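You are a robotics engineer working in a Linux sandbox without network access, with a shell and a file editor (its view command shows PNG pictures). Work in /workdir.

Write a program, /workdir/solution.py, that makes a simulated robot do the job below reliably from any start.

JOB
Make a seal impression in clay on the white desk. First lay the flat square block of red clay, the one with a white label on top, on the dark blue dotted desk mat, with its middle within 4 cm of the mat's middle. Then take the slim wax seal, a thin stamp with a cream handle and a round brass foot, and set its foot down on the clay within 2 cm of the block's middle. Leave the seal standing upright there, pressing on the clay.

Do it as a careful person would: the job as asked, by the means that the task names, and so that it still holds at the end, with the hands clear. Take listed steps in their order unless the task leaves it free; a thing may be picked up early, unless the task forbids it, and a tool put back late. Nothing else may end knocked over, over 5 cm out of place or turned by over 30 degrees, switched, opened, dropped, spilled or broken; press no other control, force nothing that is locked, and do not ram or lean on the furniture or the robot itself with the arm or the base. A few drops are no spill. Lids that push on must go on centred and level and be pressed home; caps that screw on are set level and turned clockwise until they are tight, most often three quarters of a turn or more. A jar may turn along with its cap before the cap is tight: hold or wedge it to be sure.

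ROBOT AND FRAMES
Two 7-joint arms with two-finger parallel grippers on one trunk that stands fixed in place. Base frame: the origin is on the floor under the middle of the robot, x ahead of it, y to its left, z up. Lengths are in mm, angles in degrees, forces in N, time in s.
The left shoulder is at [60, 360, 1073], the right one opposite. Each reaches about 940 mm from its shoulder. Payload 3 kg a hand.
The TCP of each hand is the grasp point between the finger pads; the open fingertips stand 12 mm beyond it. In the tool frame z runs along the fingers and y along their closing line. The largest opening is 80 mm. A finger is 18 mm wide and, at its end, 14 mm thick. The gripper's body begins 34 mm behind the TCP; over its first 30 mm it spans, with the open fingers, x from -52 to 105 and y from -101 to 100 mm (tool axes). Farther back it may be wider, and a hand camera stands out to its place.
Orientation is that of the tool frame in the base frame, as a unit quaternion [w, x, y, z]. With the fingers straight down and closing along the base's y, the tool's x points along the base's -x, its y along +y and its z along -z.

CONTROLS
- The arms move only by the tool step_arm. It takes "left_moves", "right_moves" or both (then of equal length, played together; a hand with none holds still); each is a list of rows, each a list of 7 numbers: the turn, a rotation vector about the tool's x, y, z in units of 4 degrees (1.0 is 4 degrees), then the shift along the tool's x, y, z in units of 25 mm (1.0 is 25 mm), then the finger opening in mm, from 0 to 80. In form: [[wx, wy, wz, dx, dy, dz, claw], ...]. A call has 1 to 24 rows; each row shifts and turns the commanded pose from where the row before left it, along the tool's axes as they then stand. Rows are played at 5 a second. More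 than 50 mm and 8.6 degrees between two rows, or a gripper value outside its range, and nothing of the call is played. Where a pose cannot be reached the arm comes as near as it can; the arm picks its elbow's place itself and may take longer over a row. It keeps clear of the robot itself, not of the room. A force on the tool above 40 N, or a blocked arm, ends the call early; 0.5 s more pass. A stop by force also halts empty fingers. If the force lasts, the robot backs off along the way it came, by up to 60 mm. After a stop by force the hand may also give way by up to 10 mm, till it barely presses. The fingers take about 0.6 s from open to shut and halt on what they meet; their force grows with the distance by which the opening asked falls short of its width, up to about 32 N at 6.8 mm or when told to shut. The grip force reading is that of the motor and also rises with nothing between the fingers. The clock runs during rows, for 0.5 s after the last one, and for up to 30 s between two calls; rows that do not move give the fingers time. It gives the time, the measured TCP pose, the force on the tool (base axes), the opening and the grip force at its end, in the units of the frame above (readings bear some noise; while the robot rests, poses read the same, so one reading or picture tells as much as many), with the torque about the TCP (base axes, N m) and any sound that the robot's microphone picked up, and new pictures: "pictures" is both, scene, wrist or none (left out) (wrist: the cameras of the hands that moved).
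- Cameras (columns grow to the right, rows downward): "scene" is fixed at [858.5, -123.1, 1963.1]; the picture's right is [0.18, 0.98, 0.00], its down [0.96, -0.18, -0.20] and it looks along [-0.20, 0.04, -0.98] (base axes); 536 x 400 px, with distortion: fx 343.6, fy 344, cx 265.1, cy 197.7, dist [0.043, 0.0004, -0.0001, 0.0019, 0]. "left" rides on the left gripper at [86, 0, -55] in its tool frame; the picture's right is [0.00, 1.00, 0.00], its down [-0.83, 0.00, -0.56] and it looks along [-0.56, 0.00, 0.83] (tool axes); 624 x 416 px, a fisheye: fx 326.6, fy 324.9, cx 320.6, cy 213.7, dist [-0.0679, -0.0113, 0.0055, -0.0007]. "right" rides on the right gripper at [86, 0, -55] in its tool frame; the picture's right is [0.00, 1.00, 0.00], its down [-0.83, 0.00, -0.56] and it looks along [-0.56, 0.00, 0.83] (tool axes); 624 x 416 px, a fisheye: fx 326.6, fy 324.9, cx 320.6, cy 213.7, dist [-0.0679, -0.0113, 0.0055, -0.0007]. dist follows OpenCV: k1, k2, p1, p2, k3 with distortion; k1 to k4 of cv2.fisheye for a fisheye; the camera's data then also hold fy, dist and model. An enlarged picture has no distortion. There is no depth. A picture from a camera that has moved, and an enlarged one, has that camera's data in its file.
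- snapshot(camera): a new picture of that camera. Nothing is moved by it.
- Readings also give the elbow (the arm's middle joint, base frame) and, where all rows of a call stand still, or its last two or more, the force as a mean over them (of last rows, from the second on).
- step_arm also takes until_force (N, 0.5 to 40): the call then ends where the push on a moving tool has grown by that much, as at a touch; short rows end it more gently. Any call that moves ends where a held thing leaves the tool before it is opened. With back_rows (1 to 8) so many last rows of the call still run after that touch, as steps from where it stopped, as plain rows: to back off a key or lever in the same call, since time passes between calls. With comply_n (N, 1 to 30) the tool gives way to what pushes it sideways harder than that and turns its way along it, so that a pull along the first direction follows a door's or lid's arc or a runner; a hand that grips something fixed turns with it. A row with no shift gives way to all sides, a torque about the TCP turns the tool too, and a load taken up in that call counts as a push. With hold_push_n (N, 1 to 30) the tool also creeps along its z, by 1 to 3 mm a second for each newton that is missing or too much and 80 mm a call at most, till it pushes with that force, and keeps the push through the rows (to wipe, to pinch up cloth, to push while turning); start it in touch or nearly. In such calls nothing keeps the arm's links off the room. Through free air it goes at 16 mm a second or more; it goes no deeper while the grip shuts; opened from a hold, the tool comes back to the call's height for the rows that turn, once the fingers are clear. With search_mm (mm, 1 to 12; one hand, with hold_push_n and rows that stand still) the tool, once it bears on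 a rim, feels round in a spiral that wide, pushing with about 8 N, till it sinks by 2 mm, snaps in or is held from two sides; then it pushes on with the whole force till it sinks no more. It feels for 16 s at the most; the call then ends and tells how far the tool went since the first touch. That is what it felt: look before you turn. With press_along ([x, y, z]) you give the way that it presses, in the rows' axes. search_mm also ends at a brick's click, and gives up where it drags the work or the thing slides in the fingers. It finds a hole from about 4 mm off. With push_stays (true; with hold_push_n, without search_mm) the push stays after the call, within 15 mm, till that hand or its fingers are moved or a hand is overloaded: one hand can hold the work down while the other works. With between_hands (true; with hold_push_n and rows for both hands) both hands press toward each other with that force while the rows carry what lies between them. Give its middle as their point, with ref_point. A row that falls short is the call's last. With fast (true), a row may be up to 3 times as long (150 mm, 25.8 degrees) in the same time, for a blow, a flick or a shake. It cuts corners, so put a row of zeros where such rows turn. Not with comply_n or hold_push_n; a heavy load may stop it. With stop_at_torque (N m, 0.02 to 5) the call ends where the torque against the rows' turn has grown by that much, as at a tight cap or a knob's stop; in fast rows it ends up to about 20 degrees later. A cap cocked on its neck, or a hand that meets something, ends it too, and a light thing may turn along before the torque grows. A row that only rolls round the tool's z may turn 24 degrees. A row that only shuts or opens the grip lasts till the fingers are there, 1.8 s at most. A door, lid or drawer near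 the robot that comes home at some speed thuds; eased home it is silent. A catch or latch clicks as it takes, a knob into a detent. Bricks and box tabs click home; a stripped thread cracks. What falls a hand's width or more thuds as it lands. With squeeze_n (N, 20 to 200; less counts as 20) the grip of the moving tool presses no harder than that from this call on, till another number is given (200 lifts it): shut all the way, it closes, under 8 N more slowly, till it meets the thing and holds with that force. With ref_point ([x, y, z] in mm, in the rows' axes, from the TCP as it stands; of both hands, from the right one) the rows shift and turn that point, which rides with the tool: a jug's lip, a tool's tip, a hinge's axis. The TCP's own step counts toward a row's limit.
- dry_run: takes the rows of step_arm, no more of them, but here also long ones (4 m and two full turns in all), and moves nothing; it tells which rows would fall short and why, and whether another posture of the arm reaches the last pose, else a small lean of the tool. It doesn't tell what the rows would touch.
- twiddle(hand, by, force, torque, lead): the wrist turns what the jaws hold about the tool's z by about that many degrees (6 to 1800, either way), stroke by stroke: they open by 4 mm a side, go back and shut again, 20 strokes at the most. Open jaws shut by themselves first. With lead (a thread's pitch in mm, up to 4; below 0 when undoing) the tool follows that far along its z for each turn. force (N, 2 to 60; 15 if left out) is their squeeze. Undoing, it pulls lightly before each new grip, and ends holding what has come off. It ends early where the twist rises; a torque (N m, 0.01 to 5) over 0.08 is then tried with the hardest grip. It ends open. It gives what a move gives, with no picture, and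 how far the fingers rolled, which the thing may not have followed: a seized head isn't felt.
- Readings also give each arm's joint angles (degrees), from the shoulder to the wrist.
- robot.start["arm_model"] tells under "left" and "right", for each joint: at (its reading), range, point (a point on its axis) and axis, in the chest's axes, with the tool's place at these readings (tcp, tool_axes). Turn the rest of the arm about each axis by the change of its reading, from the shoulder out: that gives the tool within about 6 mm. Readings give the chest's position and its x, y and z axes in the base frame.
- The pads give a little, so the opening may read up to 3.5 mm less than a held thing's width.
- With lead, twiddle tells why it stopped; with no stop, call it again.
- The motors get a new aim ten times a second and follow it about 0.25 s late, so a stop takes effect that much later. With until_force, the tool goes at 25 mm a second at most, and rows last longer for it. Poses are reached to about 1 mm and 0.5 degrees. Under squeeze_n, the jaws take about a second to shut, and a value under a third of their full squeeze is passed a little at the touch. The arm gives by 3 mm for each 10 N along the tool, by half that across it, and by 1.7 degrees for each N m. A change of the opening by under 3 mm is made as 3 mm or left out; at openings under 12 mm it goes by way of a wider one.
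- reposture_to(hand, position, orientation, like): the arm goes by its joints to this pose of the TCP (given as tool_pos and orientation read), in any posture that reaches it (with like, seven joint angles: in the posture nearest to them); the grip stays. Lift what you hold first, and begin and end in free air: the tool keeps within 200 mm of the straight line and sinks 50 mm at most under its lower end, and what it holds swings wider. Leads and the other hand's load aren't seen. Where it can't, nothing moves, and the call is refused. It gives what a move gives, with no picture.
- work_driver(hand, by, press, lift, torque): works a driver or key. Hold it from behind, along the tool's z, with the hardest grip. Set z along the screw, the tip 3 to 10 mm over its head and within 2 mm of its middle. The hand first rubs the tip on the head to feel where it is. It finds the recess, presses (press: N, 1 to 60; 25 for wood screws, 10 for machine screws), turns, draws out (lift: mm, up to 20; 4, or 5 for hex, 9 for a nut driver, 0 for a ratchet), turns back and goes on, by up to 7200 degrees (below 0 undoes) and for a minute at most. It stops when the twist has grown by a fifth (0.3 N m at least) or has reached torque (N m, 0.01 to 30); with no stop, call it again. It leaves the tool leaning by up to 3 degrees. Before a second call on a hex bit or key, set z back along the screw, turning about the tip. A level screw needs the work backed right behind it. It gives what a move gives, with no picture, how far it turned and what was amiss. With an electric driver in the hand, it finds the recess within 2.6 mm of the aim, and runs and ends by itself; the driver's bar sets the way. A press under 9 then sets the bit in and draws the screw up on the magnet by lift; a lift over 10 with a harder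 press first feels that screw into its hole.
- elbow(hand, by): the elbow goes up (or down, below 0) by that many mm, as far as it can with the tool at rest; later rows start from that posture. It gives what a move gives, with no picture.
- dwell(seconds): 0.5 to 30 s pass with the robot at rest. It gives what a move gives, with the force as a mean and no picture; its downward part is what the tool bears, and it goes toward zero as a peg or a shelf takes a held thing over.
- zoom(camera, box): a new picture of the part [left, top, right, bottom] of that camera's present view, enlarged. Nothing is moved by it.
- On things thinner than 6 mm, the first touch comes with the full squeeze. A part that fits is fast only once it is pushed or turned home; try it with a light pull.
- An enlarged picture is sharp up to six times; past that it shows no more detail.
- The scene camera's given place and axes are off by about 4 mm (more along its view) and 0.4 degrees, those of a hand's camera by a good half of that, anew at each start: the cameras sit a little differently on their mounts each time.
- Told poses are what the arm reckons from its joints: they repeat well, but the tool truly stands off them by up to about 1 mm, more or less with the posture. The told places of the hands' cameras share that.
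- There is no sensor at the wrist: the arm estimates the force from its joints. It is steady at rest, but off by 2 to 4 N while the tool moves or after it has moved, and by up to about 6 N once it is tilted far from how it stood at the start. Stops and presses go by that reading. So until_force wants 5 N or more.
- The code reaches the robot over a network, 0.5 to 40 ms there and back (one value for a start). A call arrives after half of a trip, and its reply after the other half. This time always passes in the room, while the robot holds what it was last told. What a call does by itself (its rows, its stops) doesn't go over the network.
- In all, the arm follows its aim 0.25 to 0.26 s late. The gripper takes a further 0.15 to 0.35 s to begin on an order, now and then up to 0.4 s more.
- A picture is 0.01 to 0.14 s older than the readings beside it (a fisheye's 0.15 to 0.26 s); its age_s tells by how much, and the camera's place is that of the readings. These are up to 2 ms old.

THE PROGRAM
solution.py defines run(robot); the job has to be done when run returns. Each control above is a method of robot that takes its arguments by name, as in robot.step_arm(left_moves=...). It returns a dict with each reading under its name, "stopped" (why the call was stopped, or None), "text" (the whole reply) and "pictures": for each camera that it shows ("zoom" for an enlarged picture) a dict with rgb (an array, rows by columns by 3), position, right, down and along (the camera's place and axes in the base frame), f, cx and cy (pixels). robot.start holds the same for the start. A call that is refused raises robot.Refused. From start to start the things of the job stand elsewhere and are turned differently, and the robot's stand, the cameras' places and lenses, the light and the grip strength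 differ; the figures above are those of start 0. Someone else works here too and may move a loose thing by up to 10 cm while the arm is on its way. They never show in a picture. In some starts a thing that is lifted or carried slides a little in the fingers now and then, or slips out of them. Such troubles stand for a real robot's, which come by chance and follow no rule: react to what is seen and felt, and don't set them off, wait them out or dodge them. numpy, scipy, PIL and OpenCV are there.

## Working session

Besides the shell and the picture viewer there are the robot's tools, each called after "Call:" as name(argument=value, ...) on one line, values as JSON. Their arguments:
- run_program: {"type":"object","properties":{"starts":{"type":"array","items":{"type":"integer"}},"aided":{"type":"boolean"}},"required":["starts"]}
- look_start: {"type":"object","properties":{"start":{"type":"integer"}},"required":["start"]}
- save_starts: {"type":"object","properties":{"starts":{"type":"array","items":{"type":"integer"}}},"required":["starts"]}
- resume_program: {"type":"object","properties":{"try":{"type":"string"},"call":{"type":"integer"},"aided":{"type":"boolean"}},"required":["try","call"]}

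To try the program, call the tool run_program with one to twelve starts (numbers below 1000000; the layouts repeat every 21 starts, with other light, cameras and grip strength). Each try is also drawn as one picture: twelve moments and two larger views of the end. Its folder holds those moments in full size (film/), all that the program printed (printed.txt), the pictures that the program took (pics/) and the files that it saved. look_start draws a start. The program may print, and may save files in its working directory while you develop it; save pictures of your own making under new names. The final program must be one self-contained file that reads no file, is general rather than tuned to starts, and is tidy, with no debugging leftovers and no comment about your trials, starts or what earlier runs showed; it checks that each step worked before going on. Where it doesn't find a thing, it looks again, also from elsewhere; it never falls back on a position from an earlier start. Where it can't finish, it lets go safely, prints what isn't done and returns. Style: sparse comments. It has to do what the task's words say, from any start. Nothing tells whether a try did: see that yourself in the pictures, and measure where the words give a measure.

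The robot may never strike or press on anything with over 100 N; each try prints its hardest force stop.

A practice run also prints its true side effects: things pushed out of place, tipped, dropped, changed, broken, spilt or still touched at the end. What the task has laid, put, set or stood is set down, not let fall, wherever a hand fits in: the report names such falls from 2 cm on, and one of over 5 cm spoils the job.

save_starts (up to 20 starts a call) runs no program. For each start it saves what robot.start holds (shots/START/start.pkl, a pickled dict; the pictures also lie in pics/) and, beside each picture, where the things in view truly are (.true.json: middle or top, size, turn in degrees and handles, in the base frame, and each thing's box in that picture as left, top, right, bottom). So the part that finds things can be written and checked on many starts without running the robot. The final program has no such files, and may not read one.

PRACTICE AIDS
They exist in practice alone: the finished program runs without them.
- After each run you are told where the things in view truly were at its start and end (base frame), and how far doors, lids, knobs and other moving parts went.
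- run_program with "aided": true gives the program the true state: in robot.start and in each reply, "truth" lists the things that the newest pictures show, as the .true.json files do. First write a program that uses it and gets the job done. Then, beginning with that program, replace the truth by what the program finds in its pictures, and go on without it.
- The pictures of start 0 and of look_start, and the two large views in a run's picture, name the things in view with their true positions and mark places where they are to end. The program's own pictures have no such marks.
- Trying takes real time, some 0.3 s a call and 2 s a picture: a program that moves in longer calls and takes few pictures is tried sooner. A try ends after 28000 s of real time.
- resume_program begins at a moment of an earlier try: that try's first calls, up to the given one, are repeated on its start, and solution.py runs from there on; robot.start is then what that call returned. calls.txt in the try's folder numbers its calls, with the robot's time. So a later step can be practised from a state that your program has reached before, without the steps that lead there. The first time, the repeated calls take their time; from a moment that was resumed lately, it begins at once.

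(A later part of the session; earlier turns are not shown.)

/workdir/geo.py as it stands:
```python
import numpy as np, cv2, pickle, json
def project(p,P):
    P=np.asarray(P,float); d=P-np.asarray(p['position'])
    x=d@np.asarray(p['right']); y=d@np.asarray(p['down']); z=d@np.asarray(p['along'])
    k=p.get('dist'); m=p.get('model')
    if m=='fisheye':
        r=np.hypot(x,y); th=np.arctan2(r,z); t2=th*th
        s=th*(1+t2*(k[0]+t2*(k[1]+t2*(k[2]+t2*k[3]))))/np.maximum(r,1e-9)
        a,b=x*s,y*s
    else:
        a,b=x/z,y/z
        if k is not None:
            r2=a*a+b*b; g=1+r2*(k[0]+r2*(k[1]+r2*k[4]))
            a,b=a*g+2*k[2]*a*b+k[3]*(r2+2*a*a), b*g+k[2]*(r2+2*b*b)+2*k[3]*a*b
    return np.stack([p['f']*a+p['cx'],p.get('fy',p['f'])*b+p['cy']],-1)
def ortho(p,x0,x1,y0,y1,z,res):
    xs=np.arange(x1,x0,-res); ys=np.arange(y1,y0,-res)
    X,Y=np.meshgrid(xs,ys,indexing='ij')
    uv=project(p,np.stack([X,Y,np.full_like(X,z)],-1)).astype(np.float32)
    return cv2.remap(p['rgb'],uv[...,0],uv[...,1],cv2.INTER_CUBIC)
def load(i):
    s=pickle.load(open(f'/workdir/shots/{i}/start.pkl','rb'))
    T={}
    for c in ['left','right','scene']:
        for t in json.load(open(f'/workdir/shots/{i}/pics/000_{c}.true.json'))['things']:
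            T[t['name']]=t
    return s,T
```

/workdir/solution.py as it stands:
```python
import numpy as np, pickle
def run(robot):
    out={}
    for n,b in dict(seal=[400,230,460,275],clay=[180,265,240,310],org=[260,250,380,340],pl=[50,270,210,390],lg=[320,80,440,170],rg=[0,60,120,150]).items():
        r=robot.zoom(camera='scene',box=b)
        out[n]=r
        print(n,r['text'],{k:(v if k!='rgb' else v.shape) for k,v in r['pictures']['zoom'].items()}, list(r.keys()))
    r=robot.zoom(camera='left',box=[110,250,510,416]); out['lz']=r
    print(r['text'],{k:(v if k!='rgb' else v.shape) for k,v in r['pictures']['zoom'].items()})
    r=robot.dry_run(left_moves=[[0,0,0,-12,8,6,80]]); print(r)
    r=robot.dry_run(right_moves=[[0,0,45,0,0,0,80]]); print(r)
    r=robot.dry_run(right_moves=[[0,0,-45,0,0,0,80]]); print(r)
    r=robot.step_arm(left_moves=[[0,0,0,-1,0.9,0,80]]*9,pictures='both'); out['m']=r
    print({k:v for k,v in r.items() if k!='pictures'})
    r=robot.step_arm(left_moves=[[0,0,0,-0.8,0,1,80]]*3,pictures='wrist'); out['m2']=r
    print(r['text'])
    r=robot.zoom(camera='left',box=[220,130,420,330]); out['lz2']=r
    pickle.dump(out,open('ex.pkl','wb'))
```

View /workdir/view/sw.png

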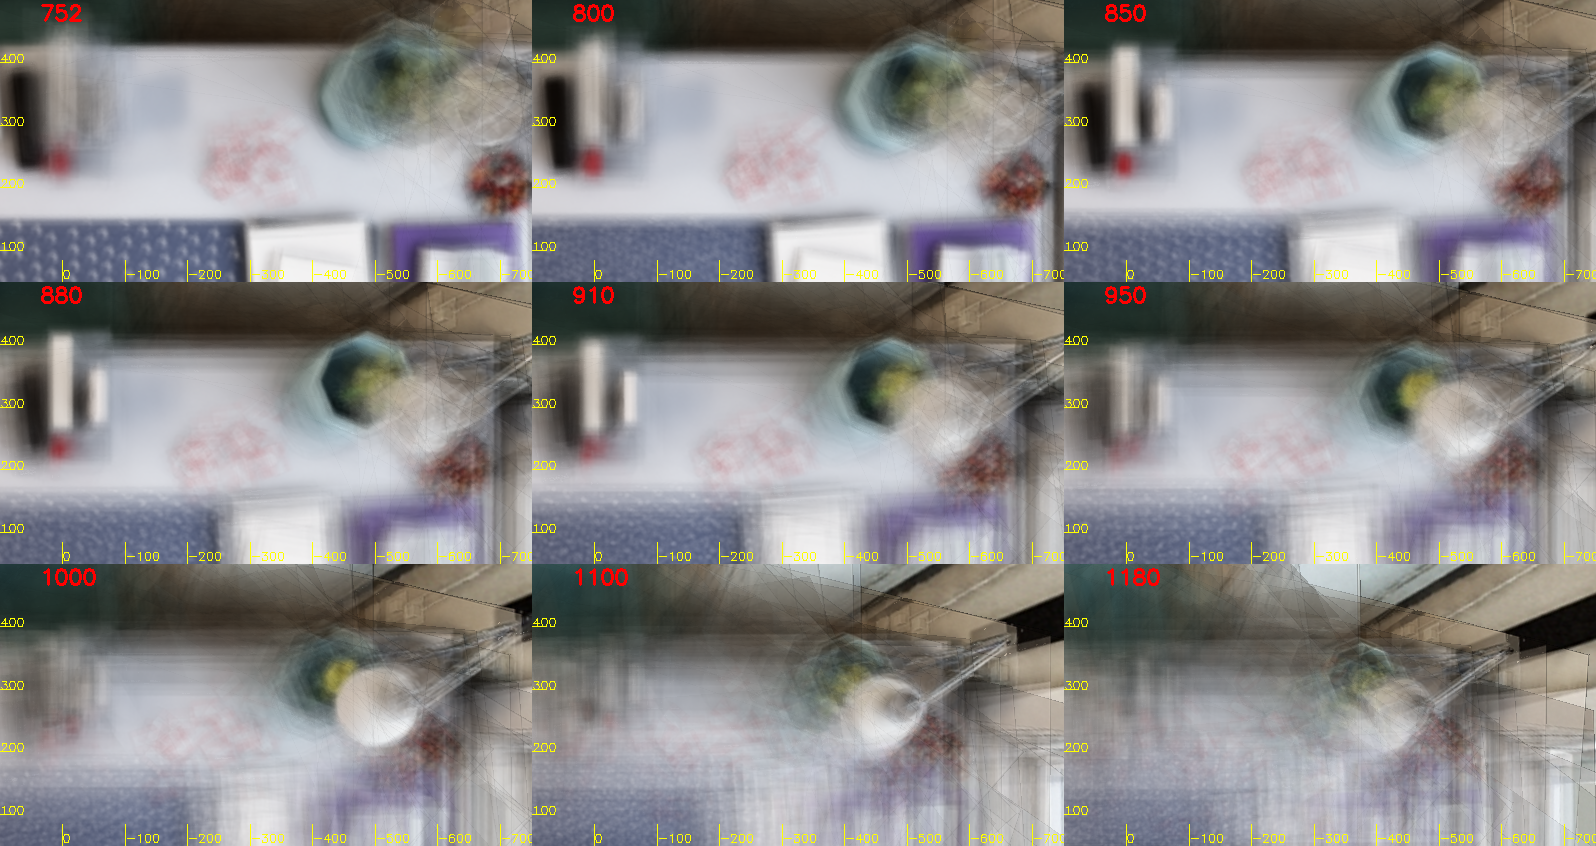

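```bash
cd /workdir; cat > reach.py <<'E'
from geo import *
from scipy.spatial.transform import Rotation as Rot
def wrist(p,z,S):
    c=p-207*z; d=S-c; d=d-z*(d@z); w=c+88*d/np.linalg.norm(d); return w
S=np.array([60,-360,1073.])
for i in range(21):
    s,T=load(i); c=np.array(T['clay block']['centre']); yaw=T['clay block']['yaw']
    rad=np.degrees(np.arctan2(*(c-S)[1::-1]))
    out=[]
    a0=(yaw-rad+45)%90-45
    for a in (a0,a0-90*np.sign(a0)):
      o=[]
      for mis,off in((0,0),(0,10),(10,10),(15,14)):
        h=np.radians(rad+np.sign(a)*max(abs(a)-mis,0)); u=np.array([np.cos(h),np.sin(h),0])
        best=None
        for t in np.arange(0,70,1.):
            z=u*np.sin(np.radians(t))-[0,0,np.cos(np.radians(t))]
            p=c-u*off; p[2]=750+2+12*np.cos(np.radians(t))+9*np.sin(np.radians(t))
            if np.linalg.norm(wrist(p,z,S)-S)<=712: best=t;break
        o.append(best)
      out.append((round(a),o))
    print(i,c[:2],round(np.linalg.norm(c-S)),out)
S=np.array([60,360,1073.])
for i in range(21):
    s,T=load(i); c=np.array(T['wax seal']['centre']); c[2]=812
    u=c-S;u[2]=0;u/=np.linalg.norm(u)
    for t in np.arange(0,70,1.):
        z=u*np.sin(np.radians(t))-[0,0,np.cos(np.radians(t))]
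        if np.linalg.norm(wrist(c,z,S)-S)<=712: break
    print(i,c,t,end=' | ')
E
python3 reach.py
```

```text
0 [ 871. -327.] 871 [(27, [np.float64(7.0), np.float64(4.0), np.float64(3.0), np.float64(2.0)]), (-63, [np.float64(15.0), np.float64(11.0), np.float64(7.0), np.float64(5.0)])]
1 [ 917. -340.] 913 [(-1, [np.float64(23.0), np.float64(19.0), np.float64(19.0), np.float64(17.0)]), (89, [None, None, None, None])]
2 [ 871. -398.] 871 [(14, [np.float64(7.0), np.float64(3.0), np.float64(3.0), np.float64(2.0)]), (-76, [None, None, np.float64(13.0), np.float64(9.0)])]
3 [ 926. -372.] 922 [(10, [np.float64(28.0), np.float64(23.0), np.float64(23.0), np.float64(21.0)]), (-80, [None, None, None, None])]
4 [ 834. -368.] 836 [(30, [np.float64(0.0), np.float64(0.0), np.float64(0.0), np.float64(0.0)]), (-60, [np.float64(0.0), np.float64(0.0), np.float64(0.0), np.float64(0.0)])]
5 [ 923. -395.] 919 [(7, [np.float64(27.0), np.float64(22.0), np.float64(22.0), np.float64(20.0)]), (-83, [None, None, None, None])]
6 [ 898. -382.] 896 [(44, [np.float64(22.0), np.float64(18.0), np.float64(15.0), np.float64(13.0)]), (-46, [np.float64(24.0), np.float64(20.0), np.float64(16.0), np.float64(13.0)])]
7 [ 885. -343.] 883 [(41, [np.float64(14.0), np.float64(11.0), np.float64(9.0), np.float64(7.0)]), (-49, [np.float64(17.0), np.float64(13.0), np.float64(11.0), np.float64(8.0)])]
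8 [ 911. -455.] 912 [(30, [np.float64(27.0), np.float64(23.0), np.float64(20.0), np.float64(18.0)]), (-60, [None, None, np.float64(37.0), np.float64(29.0)])]
9 [ 840. -388.] 842 [(21, [np.float64(0.0), np.float64(0.0), np.float64(0.0), np.float64(0.0)]), (-69, [np.float64(0.0), np.float64(0.0), np.float64(0.0), np.float64(0.0)])]
10 [ 871. -409.] 871 [(-34, [np.float64(8.0), np.float64(5.0), np.float64(4.0), np.float64(3.0)]), (56, [np.float64(12.0), np.float64(9.0), np.float64(6.0), np.float64(4.0)])]
11 [ 845. -284.] 849 [(22, [np.float64(0.0), np.float64(0.0), np.float64(0.0), np.float64(0.0)]), (-68, [np.float64(0.0), np.float64(0.0), np.float64(0.0), np.float64(0.0)])]
12 [ 859. -383.] 859 [(45, [np.float64(3.0), np.float64(0.0), np.float64(0.0), np.float64(0.0)]), (-45, [np.float64(3.0), np.float64(0.0), np.float64(0.0), np.float64(0.0)])]
13 [ 907. -363.] 904 [(-17, [np.float64(20.0), np.float64(16.0), np.float64(15.0), np.float64(13.0)]), (73, [None, None, None, np.float64(43.0)])]
14 [ 893. -433.] 894 [(23, [np.float64(16.0), np.float64(12.0), np.float64(11.0), np.float64(10.0)]), (-67, [None, None, np.float64(27.0), np.float64(20.0)])]
15 [ 841. -324.] 843 [(-43, [np.float64(0.0), np.float64(0.0), np.float64(0.0), np.float64(0.0)]), (47, [np.float64(0.0), np.float64(0.0), np.float64(0.0), np.float64(0.0)])]
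16 [ 899. -423.] 898 [(40, [np.float64(23.0), np.float64(19.0), np.float64(16.0), np.float64(13.0)]), (-50, [np.float64(29.0), np.float64(24.0), np.float64(18.0), np.float64(15.0)])]
17 [ 833. -470.] 842 [(22, [np.float64(0.0), np.float64(0.0), np.float64(0.0), np.float64(0.0)]), (-68, [np.float64(0.0), np.float64(0.0), np.float64(0.0), np.float64(0.0)])]
18 [ 927. -422.] 925 [(43, [np.float64(53.0), np.float64(42.0), np.float64(32.0), np.float64(27.0)]), (-47, [None, np.float64(51.0), np.float64(35.0), np.float64(29.0)])]
19 [ 884. -347.] 882 [(-26, [np.float64(12.0), np.float64(8.0), np.float64(7.0), np.float64(6.0)]), (64, [np.float64(29.0), np.float64(24.0), np.float64(15.0), np.float64(11.0)])]
20 [ 859. -370.] 859 [(-18, [np.float64(2.0), np.float64(0.0), np.float64(0.0), np.float64(0.0)]), (72, [np.float64(7.0), np.float64(4.0), np.float64(2.0), np.float64(0.0)])]
0 [895. 421. 812.] 13.0 | 1 [816. 348. 812.] 0.0 | 2 [548. 210. 812.] 0.0 | 3 [762. 349. 812.] 0.0 | 4 [542. 354. 812.] 0.0 | 5 [583. 262. 812.] 0.0 | 6 [537. 265. 812.] 0.0 | 7 [529. 292. 812.] 0.0 | 8 [606. 296. 812.] 0.0 | 9 [825. 261. 812.] 0.0 | 10 [694. 239. 812.] 0.0 | 11 [889. 390. 812.] 10.0 | 12 [665. 304. 812.] 0.0 | 13 [798. 401. 812.] 0.0 | 14 [599. 313. 812.] 0.0 | 15 [656. 291. 812.] 0.0 | 16 [641. 261. 812.] 0.0 | 17 [875. 277. 812.] 7.0 | 18 [833. 312. 812.] 0.0 | 19 [614. 333. 812.] 0.0 | 20 [736. 188. 812.] 0.0 | 
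```

```bash
cd /workdir; cat > aided1.py <<'E'
import numpy as np, pickle
from scipy.spatial.transform import Rotation as Rot
UP=np.array([0,0,1.])
SH={'left':np.array([60,360,1073.]),'right':np.array([60,-360,1073.])}
def frame(yaw,lean,roll=0):
    return (Rot.from_euler('ZYX',[yaw,-lean,180+roll],degrees=True)).as_matrix()
def heading(a): return np.array([np.cos(np.radians(a)),np.sin(np.radians(a)),0])
def azim(v): return np.degrees(np.arctan2(v[1],v[0]))
def wrap(a,p=360): return (a+p/2)%p-p/2
def stretch(hand,p,R):
    z=R[:,2]; c=p-207*z; d=SH[hand]-c; d=d-z*(d@z); d/=np.linalg.norm(d)
    j7=np.degrees(np.arctan2(d@R[:,1],d@R[:,0]))*(1 if hand=='left' else -1)
    return np.linalg.norm(c+88*d-SH[hand]), wrap(j7+45)-45
class Bot:
    def __init__(s,robot):
        s.r=robot; s.last=robot.start; s.claw={'left':80,'right':80}; s.log=[]; s.T={}; s.note('start',robot.start)
        s.yaw={h:180. for h in SH}
    def note(s,tag,r):
        for t in r.get('truth',[]): s.T[t['name']]=t
        if 't' in r: s.last=r
        if r.get('pictures'): s.log.append((tag,r,dict(s.last,pictures=None)))
        now={t['name']:t for t in r.get('truth',[])}
        msg=' '.join(f"{n[:4]}{now[n]['centre']}y{now[n]['yaw']}t{now[n]['tilt']}" for n in('clay block','wax seal','dotted desk mat') if n in now)
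        h=getattr(s,'h','right'); l=s.last
        print(tag,l['t'],h,l[h+'_tool_pos'],'F',l[h+'_ft_force'],'w',l[h+'_grip_width'],l[h+'_grasp_force'],'J',l[h+'_joint angles'],r['stopped'],msg,[k for k in r if 'sound' in k and r[k]] and r['text'])
        return r
    def pose(s,h):
        q=s.last[h+'_orientation']; R=Rot.from_quat([*q[1:],q[0]]).as_matrix()
        y,p,r=Rot.from_matrix(R).as_euler('ZYX',degrees=True)
        s.yaw[h]+=wrap(y-s.yaw[h])
        return np.array([*s.last[h+'_tool_pos'],s.yaw[h],-p,wrap(r-180)])
    def rows(s,h,way,step=40,turn=7.5):
        a=s.pose(h); out=[]
        for b in way:
            b=np.array(b,float)
            n=max(1,int(np.ceil(max(np.linalg.norm(b[:3]-a[:3])/step,np.linalg.norm(b[3:]-a[3:])/turn))))
            for k in range(n):
                p,q=a+(b-a)*k/n,a+(b-a)*(k+1)/n
                R=frame(*p[3:])
                out.append([*(Rot.from_matrix(R.T@frame(*q[3:])).as_rotvec(degrees=True)/4),*(R.T@(q[:3]-p[:3])/25),s.claw[h]])
            a=b
        return [[float(x) for x in r] for r in out]
    def go(s,tag,h,way,step=40,turn=7.5,**kw):
        s.h=h
        rows=s.rows(h,way,step,turn); pics=kw.pop('pictures','none')
        for k in range(0,len(rows),24):
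            r=s.note(tag,s.r.step_arm(**{h+'_moves':rows[k:k+24]},pictures=pics if k+24>=len(rows) else 'none',**kw)); s.pose(h)
            if r['stopped']: break
        return r
    def grip(s,tag,h,w,**kw):
        s.h=h; s.claw[h]=w
        return s.note(tag,s.r.step_arm(**{h+'_moves':[[0,0,0,0,0,0,w]]*2},**kw))
    def snap(s,tag,cam): return s.note(tag,s.r.snapshot(camera=cam))
def plan_clay(c,yaw):
    best=None; rad=azim(c-SH['right'])
    for k in range(4):
      for mis in (0,5,-5,10,-10,15,-15):
        for lean in range(10,40,3):
          for off in (0,5,10,13):
            psi=rad+225+wrap(yaw+90*k+mis-rad-225)
            p=c-heading(psi)*off; p[2]=750+3+12*np.cos(np.radians(lean))+9*np.sin(np.radians(lean))
            d,j=stretch('right',p,frame(psi,lean))
            if d>712 or j<-203 or j>113 or abs(wrap(psi-rad))>70: continue
            cost=abs(mis)+abs(lean-22)*.4+off*.5+abs(wrap(psi-rad))*.05
            if best is None or cost<best[0]: best=(cost,np.array([*p,psi,lean,0]),mis,off,d,j)
    print('plan',best); return best[1]
def run(robot):
    b=Bot(robot)
    try: job(b)
    finally: pickle.dump(b.log,open('log.pkl','wb'))
def job(b):
    def get(n): return np.array(b.T[n]['centre']),b.T[n]['yaw']
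    def up(g,dz,back=0): return g+np.array([*(-heading(g[3])*back)[:2],dz,0,0,0])
    R,L='right','left'
    for attempt in range(3):
        c,y=get('clay block'); g=plan_clay(c,y)
        if attempt==0: b.go('flip',R,[[520,-340,1000,300,0,0],[620,g[1],930,g[3],g[4],0]])
        for k in range(3):
            b.go('look',R,[g+[-60,0,100,0,0,0]],pictures='wrist')
            c2,y=get('clay block'); g=plan_clay(c2,y)
            b.go('pre',R,[up(g,35,10)],pictures='wrist')
            c,y=get('clay block')
            if np.linalg.norm(c-c2)<3: break
        b.go('down',R,[g],until_force=8,pictures='wrist')
        b.grip('shut',R,0,squeeze_n=25,pictures='wrist')
        b.go('lift',R,[up(g,42)+[-15,0,0,0,0,0]],step=15,pictures='wrist')
        if b.last['right_grip_width']<40: b.grip('open',R,80); continue
        m,_=get('dotted desk mat'); c,y=get('clay block'); p=b.pose(R)
        q=p.copy(); q[:2]+=m[:2]-c[:2]
        b.go('carry',R,[(p+q)/2],step=25,pictures='wrist')
        b.go('carry',R,[q],step=25,pictures='wrist')
        if b.last['right_grip_width']<40: b.grip('open',R,80); continue
        b.go('set',R,[up(q,-46)],until_force=6,pictures='wrist')
        b.grip('open',R,80,pictures='wrist')
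        b.go('away',R,[up(b.pose(R),90,40)],pictures='wrist')
        break
    p=b.pose(R); b.go('park',R,[[480,-400,960,p[3],0,0]],pictures='scene')
    for attempt in range(3):
        for k in range(3):
            c,_=get('wax seal'); rad=azim(c-SH[L]); g=np.array([c[0],c[1],814,180+rad,-15,0])
            b.go('slook',L,[up(g,90,-40)],pictures='wrist')
            c2,_=get('wax seal'); g[:2]=c2[:2]
            b.go('spre',L,[up(g,40,-10)],pictures='wrist')
            c,_=get('wax seal')
            if np.linalg.norm(c-c2)<3: break
        if b.T['wax seal']['tilt']>20: return
        b.go('sdown',L,[g],until_force=8,pictures='wrist')
        b.grip('sshut',L,0,squeeze_n=25,pictures='wrist')
        b.go('slift',L,[up(g,35)],step=15,pictures='wrist')
        if b.last['left_grip_width']<8: b.grip('open',L,80); continue
        m,_=get('clay block'); p=b.pose(L); q=p.copy(); q[:2]=m[:2]; q[3]=180+azim(m-SH[L])
        b.go('scarry',L,[(p+q)/2],step=25,pictures='wrist')
        b.go('scarry',L,[q],step=25,pictures='wrist')
        if b.last['left_grip_width']<8: b.grip('open',L,80); continue
        b.go('sset',L,[up(q,-25)],until_force=8,pictures='wrist')
        b.grip('sopen',L,80,pictures='wrist')
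        b.go('saway',L,[up(b.pose(L),80,-20)],pictures='wrist')
        break
    p=b.pose(L); b.go('park',L,[[480,300,980,p[3],0,0]],pictures='scene')
E
cp aided1.py solution.py; python3 -c "
from aided1 import *
print(frame(180,0).round(2)); print(frame(0,20).round(2))
print(stretch('left',np.array([575.1, 218.5, 977.7]),frame(180,0)),stretch('right',np.array([342.9, -669.6, 987.3]),frame(180,0)))
from geo import load
for i in range(21):
    s,T=load(i); plan_clay(np.array(T['clay block']['centre']),T['clay block']['yaw'])
"
```

```text
[[-1.  0.  0.]
 [ 0.  1.  0.]
 [ 0.  0. -1.]]
[[ 0.94 -0.    0.34]
 [ 0.   -1.   -0.  ]
 [ 0.34  0.   -0.94]]
(np.float64(459.95123933561916), np.float64(15.360479752415785)) (np.float64(352.88855728288746), np.float64(-47.58019080668859))
plan (np.float64(3.166505440053214), array([ 871.       , -327.       ,  767.4976656,  299.       ,
         22.       ,    0.       ]), 0, 0, np.float64(703.8427527829676), np.float64(-107.11519641614349))
plan (np.float64(1.2668440855552947), array([ 917.       , -340.       ,  767.6792578,  360.       ,
         25.       ,    0.       ]), 0, 0, np.float64(707.1875740050275), np.float64(-178.2312772841191))
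plan (np.float64(0.6841336849415143), array([ 871.       , -398.       ,  767.4976656,  371.       ,
         22.       ,    0.       ]), 0, 0, np.float64(670.6386266405074), np.float64(-197.29024712705063))
plan (np.float64(2.889694304473773), array([ 926.        , -372.        ,  767.82061518,  369.        ,
         28.        ,    0.        ]), 0, 0, np.float64(711.263884339909), np.float64(-193.57163762490984))
plan (np.float64(3.020390832393551), array([ 834.       , -368.       ,  767.4976656,  299.       ,
         22.       ,    0.       ]), 0, 0, np.float64(663.8907867837373), np.float64(-109.62199594566223))
plan (np.float64(2.766121314911857), array([ 923.        , -395.        ,  767.82061518,  365.        ,
         28.        ,    0.        ]), 0, 0, np.float64(708.5402563008557), np.float64(-190.1787195283249))
plan (np.float64(3.524808014293845), array([ 898.       , -382.       ,  767.6792578,  312.       ,
         25.       ,    0.       ]), 0, 0, np.float64(709.576353120292), np.float64(-122.94139259424055))
plan (np.float64(2.459023662194449), array([ 885.       , -343.       ,  767.4976656,  312.       ,
         22.       ,    0.       ]), 0, 0, np.float64(703.3760590958261), np.float64(-121.6999185827453))
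plan (np.float64(16.968487425170927), array([ 911.       , -455.       ,  767.6792578,  369.       ,
         25.       ,    0.       ]), -15, 0, np.float64(708.4761591676188), np.float64(-200.12738889211693))
plan (np.float64(3.447205560749765), array([ 840.       , -388.       ,  767.4976656,  289.       ,
         22.       ,    0.       ]), 0, 0, np.float64(679.4263833899333), np.float64(-101.30069261490162))
plan (np.float64(1.67712179883564), array([ 871.       , -409.       ,  767.4976656,  323.       ,
         22.       ,    0.       ]), 0, 0, np.float64(679.4998041725815), np.float64(-138.8337894649082))
plan (np.float64(3.376493637838644), array([ 845.       , -284.       ,  767.4976656,  298.       ,
         22.       ,    0.       ]), 0, 0, np.float64(685.8525935591189), np.float64(-102.75970248486807))
plan (np.float64(2.2675570013709803), array([ 859.       , -383.       ,  767.4976656,  313.       ,
         22.       ,    0.       ]), 0, 0, np.float64(674.8721641291941), np.float64(-125.55110589162074))
plan (np.float64(0.839853210167604), array([ 907.       , -363.       ,  767.4976656,  343.       ,
         22.       ,    0.       ]), 0, 0, np.float64(705.7995330782113), np.float64(-158.99195196634844))
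plan (np.float64(5.900416186939265), array([ 893.       , -433.       ,  767.4976656,  373.       ,
         22.       ,    0.       ]), -5, 0, np.float64(695.5940260245802), np.float64(-202.53986100078032))
plan (np.float64(2.1319583270169007), array([ 841.       , -324.       ,  767.4976656,  320.       ,
         22.       ,    0.       ]), 0, 0, np.float64(655.6549372259108), np.float64(-128.3378896474208))
plan (np.float64(4.885287678105426), array([ 899.        , -423.        ,  767.82061518,  306.        ,
         28.        ,    0.        ]), 0, 0, np.float64(711.8438786003996), np.float64(-117.7166562865599))
plan (np.float64(3.395051550664073), array([ 833.       , -470.       ,  767.4976656,  284.       ,
         22.       ,    0.       ]), 0, 0, np.float64(678.5347115446027), np.float64(-102.31311330799922))
plan (np.float64(19.595484342233284), array([ 917.96944118, -412.6485826 ,  767.99996133,  314.        ,
         37.        ,    0.        ]), 5, 13, np.float64(711.9146301830345), np.float64(-119.0637207445776))
plan (np.float64(1.295193164109759), array([ 884.       , -347.       ,  767.4976656,  335.       ,
         22.       ,    0.       ]), 0, 0, np.float64(686.8409887869208), np.float64(-147.853261604181))
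plan (np.float64(0.914147191386337), array([ 859.       , -370.       ,  767.4976656,  341.       ,
         22.       ,    0.       ]), 0, 0, np.float64(659.409979394106), np.float64(-156.94698341587667))
```

Call:
run_program(starts=[0,1,18], aided=true)

```text
start 0: the program ran to its end; ended at 52 s after 25 calls; force stops 0; side effects: none; picture: runs/004_start0/film.png
truly, at the start (base frame, mm): clay block middle [871.0, -327.0, 758.0], turned 29.0 degrees; dotted desk mat middle [633.0, -25.0, 751.0], turned 180.0 degrees; wax seal middle [895.0, 421.0, 790.0], turned 57.0 degrees; sliding window middle [496.0, -937.0, 1087.0], slid to 0.0 (shut 0.0, open 450.0); painted stone middle [185.0, -872.0, 769.0], turned 180.0 degrees; pen case lid middle [640.0, -670.0, 805.0], turned to -0.0 degrees (shut 0.0, open 110.0); fineliner middle [639.0, -655.0, 791.0], turned -177.0 degrees; fineliner middle [640.0, -670.0, 791.0], turned -177.0 degrees; pen case middle [640.0, -670.0, 793.0], turned -177.0 degrees; fineliner middle [641.0, -685.0, 791.0], turned -177.0 degrees; spiral diary middle [630.0, -650.0, 775.0], turned 176.0 degrees; card folder middle [640.0, -650.0, 758.0], turned -178.0 degrees; staple box middle [870.0, -20.0, 794.0], turned 180.0 degrees; market leaflet middle [-40.0, -812.0, 883.0], its own corners [[20.0, -782.0, 797.0], [-100.0, -782.0, 797.0], [-100.0, -819.0, 976.0], [20.0, -819.0, 976.0]], 21% lying open; binder clip middle [933.0, 160.0, 756.0], turned -158.0 degrees; note pad middle [620.0, -410.0, 774.0], turned 171.0 degrees
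truly, at the end (base frame, mm): clay block middle [633.0, -25.0, 761.0], turned 13.0 degrees; dotted desk mat middle [633.0, -25.0, 751.0], turned 180.0 degrees; wax seal middle [632.0, -25.0, 809.0], turned 19.0 degrees; note pad middle [620.0, -410.0, 774.0], turned 171.0 degrees; order pad middle [640.0, -418.0, 766.0], turned -176.0 degrees; spiral sketchbook middle [635.0, -420.0, 756.0], turned 177.0 degrees; fineliner middle [639.0, -655.0, 791.0], turned -177.0 degrees; spiral diary middle [630.0, -650.0, 775.0], turned 176.0 degrees; pen case lid middle [640.0, -670.0, 805.0], turned to -0.0 degrees (shut 0.0, open 110.0); fineliner middle [640.0, -670.0, 791.0], turned -177.0 degrees; pen case middle [640.0, -670.0, 793.0], turned -177.0 degrees; card folder middle [640.0, -650.0, 758.0], turned -178.0 degrees; fineliner middle [641.0, -685.0, 791.0], turned -177.0 degrees
truly, parts that move: sliding window slides from 0 (shut) to 450 (open) mm: 0 at the start, 0 to 0 on the way, 0 at the end; pen case lid turns from 0 (shut) to 110 (open) degrees: -0 at the start, -0 to -0 on the way, -0 at the end; desk lamp power button slides from 0 (shut) to 2 (open) mm: -0 at the start, -0 to -0 on the way, -0 at the end; stapler arm turns from 0 (shut) to 6 (open) degrees: -0 at the start, -0 to -0 on the way, -0 at the end; clip case lid turns from 0 (shut) to 110 (open) degrees: -0 at the start, -0 to -0 on the way, -0 at the end
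1, 1.1, 42.6, -0.5] None clay[633.0, -25.0, 761.0]y13.0t0 wax [895.0, 421.0, 790.0]y57.0t0 dott[633.0, -25.0, 751.0]y180.0t0 []
spre 33.4 left [885.9, 420.3, 855.9] F [0.5, -1.4, -1.4] w 80.0 0.0 J [-3.7, 60.9, -0.8, 59.4, 1.2, 44.7, -0.5] None clay[633.0, -25.0, 761.0]y13.0t0 wax [895.0, 421.0, 790.0]y57.0t0 dott[633.0, -25.0, 751.0]y180.0t0 []
sdown 35.8 left [895.1, 420.6, 813.1] F [-1.4, -0.4, -0.7] w 80.0 0.1 J [-3.6, 68.4, -1.0, 52.1, 1.0, 43.9, -0.2] None clay[633.0, -25.0, 761.0]y13.0t0 wax [895.0, 421.0, 790.0]y57.0t0 dott[633.0, -25.0, 751.0]y180.0t0 []
sshut 38.5 left [895.1, 420.6, 812.9] F [-1.5, -0.3, -0.8] w 20.4 25.5 J [-3.6, 68.4, -1.0, 52.1, 1.0, 43.9, -0.2] None clay[633.0, -25.0, 761.0]y13.0t0 wax [895.0, 421.0, 790.0]y57.0t0 dott[633.0, -25.0, 751.0]y180.0t0 []
slift 39.6 left [895.1, 421.3, 849.3] F [-1.0, 0.3, -1.6] w 20.4 25.5 J [-3.8, 64.8, -0.8, 53.0, 1.2, 47.2, -0.5] None clay[633.0, -25.0, 761.0]y13.0t0 wax [895.0, 421.0, 827.0]y57.0t1 dott[633.0, -25.0, 751.0]y180.0t0 []
scarry 42.4 left [763.3, 199.0, 849.6] F [-0.4, 2.6, -2.9] w 20.4 25.6 J [9.4, 40.5, 3.7, 97.9, -3.5, 27.2, -0.2] None clay[633.0, -25.0, 761.0]y13.0t0 wax [763.0, 199.0, 827.0]y37.0t1 dott[633.0, -25.0, 751.0]y180.0t0 []
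scarry 45.1 left [632.2, -24.0, 848.4] F [-0.7, 2.4, -2.2] w 20.4 25.5 J [26.4, 36.1, 7.4, 106.9, -9.6, 22.2, 6.1] None clay[633.0, -25.0, 761.0]y13.0t0 wax [632.0, -24.0, 826.0]y18.0t0 dott[633.0, -25.0, 751.0]y180.0t0 []
sset 46.8 left [632.7, -25.3, 831.9] F [-1.5, 1.5, -0.1] w 20.4 25.1 J [27.1, 38.2, 6.7, 106.2, -10.0, 20.6, 6.9] stopped in row 1 (left hand): the force on the tool changed by as much as was asked; the commanded pose now lies on the row's line, as far along as the tool got clay[633.0, -25.0, 761.0]y13.0t0 wax [633.0, -25.0, 809.0]y19.0t0 dott[633.0, -25.0, 751.0]y180.0t0 []
sopen 48.5 left [632.6, -25.3, 831.7] F [-1.2, 0.9, -0.5] w 80.0 0.1 J [26.8, 38.3, 7.0, 106.0, -9.8, 21.2, 6.6] None clay[633.0, -25.0, 761.0]y13.0t0 wax [632.0, -25.0, 809.0]y19.0t0 dott[633.0, -25.0, 751.0]y180.0t0 []
saway 49.6 left [615.7, -13.6, 911.3] F [-0.8, 2.0, -3.3] w 80.0 0.0 J [24.8, 26.6, 9.2, 112.0, -7.8, 26.9, 5.3] None clay[633.0, -25.0, 761.0]y13.0t0 wax [632.0, -25.0, 809.0]y19.0t0 dott[633.0, -25.0, 751.0]y180.0t0 []
park 52.0 left [480.7, 298.7, 981.1] F [-0.2, 1.1, 1.3] w 80.0 0.1 J [5.8, -13.6, 2.5, 148.3, 0.7, 45.2, -26.3] None clay[633.0, -25.0, 761.0]y13.0t0 wax [632.0, -25.0, 809.0]y19.0t0 dott[633.0, -25.0, 751.0]y180.0t0 []

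start 1: the program ran to its end; ended at 48 s after 24 calls; force stops 0; side effects: none; picture: runs/004_start1/film.png
truly, at the start (base frame, mm): clay block middle [917.0, -340.0, 758.0], turned 90.0 degrees; dotted desk mat middle [683.0, -75.0, 751.0], turned 180.0 degrees; wax seal middle [816.0, 348.0, 790.0], turned -174.0 degrees; note pad middle [670.0, -460.0, 774.0], turned 171.0 degrees; order pad middle [690.0, -468.0, 766.0], turned -176.0 degrees; spiral sketchbook middle [685.0, -470.0, 756.0], turned 177.0 degrees; staple box middle [920.0, -70.0, 794.0], turned 180.0 degrees; binder clip middle [983.0, 111.0, 756.0], turned -157.0 degrees; binder clip middle [985.0, 81.0, 756.0], turned 158.0 degrees; stapler arm middle [983.0, -16.0, 792.0], turned to -0.0 degrees (shut 0.0, open 6.0)
truly, at the end (base frame, mm): clay block middle [684.0, -74.0, 761.0], turned 90.0 degrees; dotted desk mat middle [683.0, -75.0, 751.0], turned -180.0 degrees; wax seal middle [685.0, -74.0, 809.0], turned 150.0 degrees; note pad middle [670.0, -460.0, 774.0], turned 171.0 degrees; order pad middle [690.0, -468.0, 766.0], turned -176.0 degrees; spiral sketchbook middle [685.0, -470.0, 756.0], turned 177.0 degrees; spiral diary middle [680.0, -700.0, 775.0], turned 176.0 degrees; fineliner middle [689.0, -705.0, 791.0], turned -177.0 degrees; pen case lid middle [690.0, -719.0, 805.0], turned to -0.0 degrees (shut 0.0, open 110.0); card folder middle [690.0, -700.0, 758.0], turned -178.0 degrees; fineliner middle [690.0, -720.0, 791.0], turned -177.0 degrees; pen case middle [690.0, -720.0, 793.0], turned -177.0 degrees; fineliner middle [691.0, -735.0, 791.0], turned -177.0 degrees
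truly, parts that move: stapler arm turns from 0 (shut) to 6 (open) degrees: -0 at the start, -0 to -0 on the way, -0 at the end; pen case lid turns from 0 (shut) to 110 (open) degrees: -0 at the start, -0 to -0 on the way, -0 at the end; clip case lid turns from 0 (shut) to 110 (open) degrees: -0 at the start, -0 to -0 on the way, -0 at the end
2, 0.2] None clay[684.0, -74.0, 761.0]y90.0t0 wax [816.0, 348.0, 790.0]y-174.0t0 dott[683.0, -75.0, 751.0]y180.0t0 []
spre 29.2 left [806.0, 347.7, 855.2] F [-1.1, 0.0, 1.0] w 79.9 0.1 J [0.7, 43.6, 0.3, 91.4, -0.9, 30.0, 0.3] None clay[684.0, -74.0, 761.0]y90.0t0 wax [816.0, 348.0, 790.0]y-174.0t0 dott[683.0, -75.0, 751.0]y180.0t0 []
sdown 31.4 left [815.3, 348.2, 812.9] F [-1.8, 0.0, -2.2] w 79.9 0.0 J [0.4, 49.7, 0.5, 87.2, -0.5, 28.1, 0.4] None clay[684.0, -74.0, 761.0]y90.0t0 wax [816.0, 348.0, 790.0]y-174.0t0 dott[683.0, -75.0, 751.0]y180.0t0 []
sshut 34.5 left [815.4, 348.4, 813.1] F [-1.7, 0.0, -2.2] w 20.2 24.5 J [0.4, 49.7, 0.5, 87.2, -0.5, 28.1, 0.4] None clay[684.0, -74.0, 761.0]y90.0t0 wax [816.0, 348.0, 790.0]y-174.0t0 dott[683.0, -75.0, 751.0]y180.0t0 []
slift 35.7 left [815.9, 348.1, 848.5] F [-1.0, -0.9, -4.3] w 19.8 24.5 J [0.4, 45.9, 0.5, 88.2, -0.5, 31.0, 0.5] None clay[684.0, -74.0, 761.0]y90.0t0 wax [817.0, 348.0, 825.0]y-174.0t0 dott[683.0, -75.0, 751.0]y180.0t0 []
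scarry 38.0 left [750.3, 136.6, 847.7] F [-1.1, -2.9, -2.3] w 19.8 24.5 J [14.2, 41.2, 4.0, 97.3, -5.7, 26.6, 3.5] None clay[684.0, -74.0, 761.0]y90.0t0 wax [751.0, 136.0, 824.0]y168.0t1 dott[683.0, -75.0, 751.0]y180.0t0 []
scarry 40.4 left [684.2, -73.9, 848.2] F [-1.5, -0.6, -2.5] w 19.8 24.2 J [27.8, 47.0, 8.3, 86.7, -9.6, 31.9, 5.5] None clay[684.0, -74.0, 761.0]y90.0t0 wax [685.0, -75.0, 825.0]y152.0t0 dott[683.0, -75.0, 751.0]y180.0t0 []
sset 42.1 left [684.7, -73.9, 831.8] F [-2.8, -1.3, -0.5] w 19.8 24.3 J [28.3, 48.9, 7.7, 85.9, -10.0, 31.0, 5.9] stopped in row 1 (left hand): the force on the tool changed by as much as was asked; the commanded pose now lies on the row's line, as far along as the tool got clay[684.0, -74.0, 761.0]y90.0t0 wax [685.0, -75.0, 809.0]y150.0t0 dott[683.0, -75.0, 751.0]y180.0t0 []
sopen 43.6 left [684.7, -73.8, 831.6] F [-2.9, -1.6, -1.0] w 79.9 0.2 J [28.3, 48.9, 7.7, 86.0, -10.1, 30.9, 5.9] None clay[684.0, -74.0, 761.0]y90.0t0 wax [685.0, -74.0, 809.0]y150.0t0 dott[683.0, -75.0, 751.0]y-180.0t0 []
saway 44.9 left [667.5, -62.4, 911.6] F [-1.5, -1.8, -3.0] w 79.9 0.2 J [27.0, 37.5, 9.1, 93.2, -8.9, 35.1, 5.4] None clay[684.0, -74.0, 761.0]y90.0t0 wax [685.0, -74.0, 809.0]y150.0t0 dott[683.0, -75.0, 751.0]y-180.0t0 []
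park 47.6 left [481.0, 301.0, 979.0] F [0.1, -1.8, -2.1] w 79.9 0.1 J [4.8, -13.6, 3.2, 148.7, 1.4, 44.4, -28.0] None clay[684.0, -74.0, 761.0]y90.0t0 wax [685.0, -74.0, 809.0]y150.0t0 dott[683.0, -75.0, 751.0]y-180.0t0 []

start 18: the program ran to its end; ended at 47 s after 23 calls; force stops 0; side effects: none; picture: runs/004_start18/film.png
truly, at the start (base frame, mm): clay block middle [927.0, -422.0, 758.0], turned -51.0 degrees; dotted desk mat middle [633.0, -75.0, 751.0], turned 180.0 degrees; wax seal middle [833.0, 312.0, 790.0], turned -19.0 degrees; painted stone middle [185.0, -922.0, 769.0], turned -180.0 degrees; sliding window middle [496.0, -986.0, 1087.0], slid to 0.0 (shut 0.0, open 450.0); pen case lid middle [640.0, -719.0, 805.0], turned to -0.0 degrees (shut 0.0, open 110.0); spiral diary middle [630.0, -700.0, 775.0], turned 176.0 degrees; fineliner middle [639.0, -705.0, 791.0], turned -177.0 degrees; fineliner middle [640.0, -720.0, 791.0], turned -177.0 degrees; pen case middle [640.0, -720.0, 793.0], turned -177.0 degrees; fineliner middle [641.0, -735.0, 791.0], turned -177.0 degrees; card folder middle [640.0, -700.0, 758.0], turned -178.0 degrees; note pad middle [620.0, -460.0, 774.0], turned 171.0 degrees
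truly, at the end (base frame, mm): clay block middle [634.0, -74.0, 761.0], turned -48.0 degrees; dotted desk mat middle [633.0, -75.0, 751.0], turned 180.0 degrees; wax seal middle [633.0, -74.0, 809.0], turned -53.0 degrees; note pad middle [620.0, -460.0, 774.0], turned 171.0 degrees; order pad middle [640.0, -468.0, 766.0], turned -176.0 degrees; spiral sketchbook middle [635.0, -470.0, 756.0], turned 177.0 degrees; spiral diary middle [630.0, -700.0, 775.0], turned 176.0 degrees; fineliner middle [639.0, -705.0, 791.0], turned -177.0 degrees; pen case lid middle [640.0, -719.0, 805.0], turned to -0.0 degrees (shut 0.0, open 110.0); card folder middle [640.0, -700.0, 758.0], turned -178.0 degrees; fineliner middle [640.0, -720.0, 791.0], turned -177.0 degrees; pen case middle [640.0, -720.0, 793.0], turned -177.0 degrees; fineliner middle [641.0, -735.0, 791.0], turned -177.0 degrees
truly, parts that move: sliding window slides from 0 (shut) to 450 (open) mm: 0 at the start, 0 to 0 on the way, 0 at the end; pen case lid turns from 0 (shut) to 110 (open) degrees: -0 at the start, -0 to -0 on the way, -0 at the end; desk lamp power button slides from 0 (shut) to 2 (open) mm: -0 at the start, -0 to -0 on the way, -0 at the end; stapler arm turns from 0 (shut) to 6 (open) degrees: -0 at the start, -0 to -0 on the way, -0 at the end; clip case lid turns from 0 (shut) to 110 (open) degrees: -0 at the start, -0 to -0 on the way, -0 at the end
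, 33.2, 0.4] None clay[634.0, -74.0, 761.0]y-48.0t0 wax [833.0, 312.0, 790.0]y-19.0t0 dott[633.0, -75.0, 751.0]y180.0t0 []
spre 29.1 left [822.9, 311.9, 854.2] F [-0.5, -0.7, 0.2] w 80.0 0.1 J [3.2, 46.7, 0.5, 85.8, -0.7, 32.3, 0.5] None clay[634.0, -74.0, 761.0]y-48.0t0 wax [833.0, 312.0, 790.0]y-19.0t0 dott[633.0, -75.0, 751.0]y180.0t0 []
sdown 31.4 left [833.3, 312.2, 814.4] F [0.1, -0.2, 0.6] w 80.0 0.1 J [3.2, 52.9, 0.5, 81.1, -0.7, 30.8, 0.4] None clay[634.0, -74.0, 761.0]y-48.0t0 wax [833.0, 312.0, 790.0]y-19.0t0 dott[633.0, -75.0, 751.0]y180.0t0 []
sshut 34.5 left [833.4, 312.3, 814.5] F [0.2, -0.1, 0.6] w 20.8 25.3 J [3.2, 52.9, 0.5, 81.1, -0.7, 30.8, 0.4] None clay[634.0, -74.0, 761.0]y-48.0t0 wax [833.0, 312.0, 790.0]y-19.0t0 dott[633.0, -75.0, 751.0]y180.0t0 []
slift 35.6 left [833.1, 312.3, 848.1] F [-0.1, 0.2, 0.6] w 20.8 25.0 J [3.1, 49.4, 0.5, 81.6, -0.7, 34.5, 0.4] None clay[634.0, -74.0, 761.0]y-48.0t0 wax [833.0, 312.0, 824.0]y-19.0t1 dott[633.0, -75.0, 751.0]y180.0t0 []
scarry 38.0 left [733.4, 119.8, 848.2] F [-0.2, 0.3, -0.1] w 20.8 25.5 J [15.6, 39.7, 4.3, 99.7, -5.6, 26.3, 2.5] None clay[634.0, -74.0, 761.0]y-48.0t0 wax [733.0, 120.0, 824.0]y-37.0t1 dott[633.0, -75.0, 751.0]y180.0t0 []
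scarry 40.3 left [634.2, -74.4, 849.4] F [1.3, -0.3, 0.8] w 20.8 25.4 J [29.7, 40.5, 7.9, 98.5, -10.3, 26.6, 6.7] None clay[634.0, -74.0, 761.0]y-48.0t0 wax [634.0, -75.0, 825.0]y-53.0t0 dott[633.0, -75.0, 751.0]y180.0t0 []
sset 41.9 left [634.1, -74.6, 833.1] F [-1.2, -0.7, 1.3] w 20.8 25.1 J [29.9, 42.4, 7.6, 97.8, -10.5, 26.0, 6.8] stopped in row 1 (left hand): the force on the tool changed by as much as was asked; the commanded pose now lies on the row's line, as far along as the tool got clay[634.0, -74.0, 761.0]y-48.0t0 wax [633.0, -74.0, 809.0]y-53.0t1 dott[633.0, -75.0, 751.0]y180.0t0 []
sopen 43.4 left [634.1, -74.5, 833.1] F [-0.8, -0.8, 1.2] w 80.0 0.0 J [29.9, 42.4, 7.6, 97.8, -10.5, 26.0, 6.8] None clay[634.0, -74.0, 761.0]y-48.0t0 wax [633.0, -74.0, 809.0]y-53.0t0 dott[633.0, -75.0, 751.0]y180.0t0 []
saway 44.6 left [617.6, -62.5, 912.1] F [0.3, -1.3, 1.1] w 80.0 0.1 J [28.2, 31.0, 9.5, 104.1, -8.9, 31.0, 5.9] None clay[634.0, -74.0, 761.0]y-48.0t0 wax [633.0, -74.0, 809.0]y-53.0t0 dott[633.0, -75.0, 751.0]y180.0t0 []
park 47.1 left [480.4, 299.6, 981.3] F [-0.6, -1.1, 1.6] w 80.0 0.0 J [5.8, -13.6, 2.4, 148.2, 1.0, 45.5, -29.7] None clay[634.0, -74.0, 761.0]y-48.0t0 wax [633.0, -74.0, 809.0]y-53.0t0 dott[633.0, -75.0, 751.0]y180.0t0 []
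```

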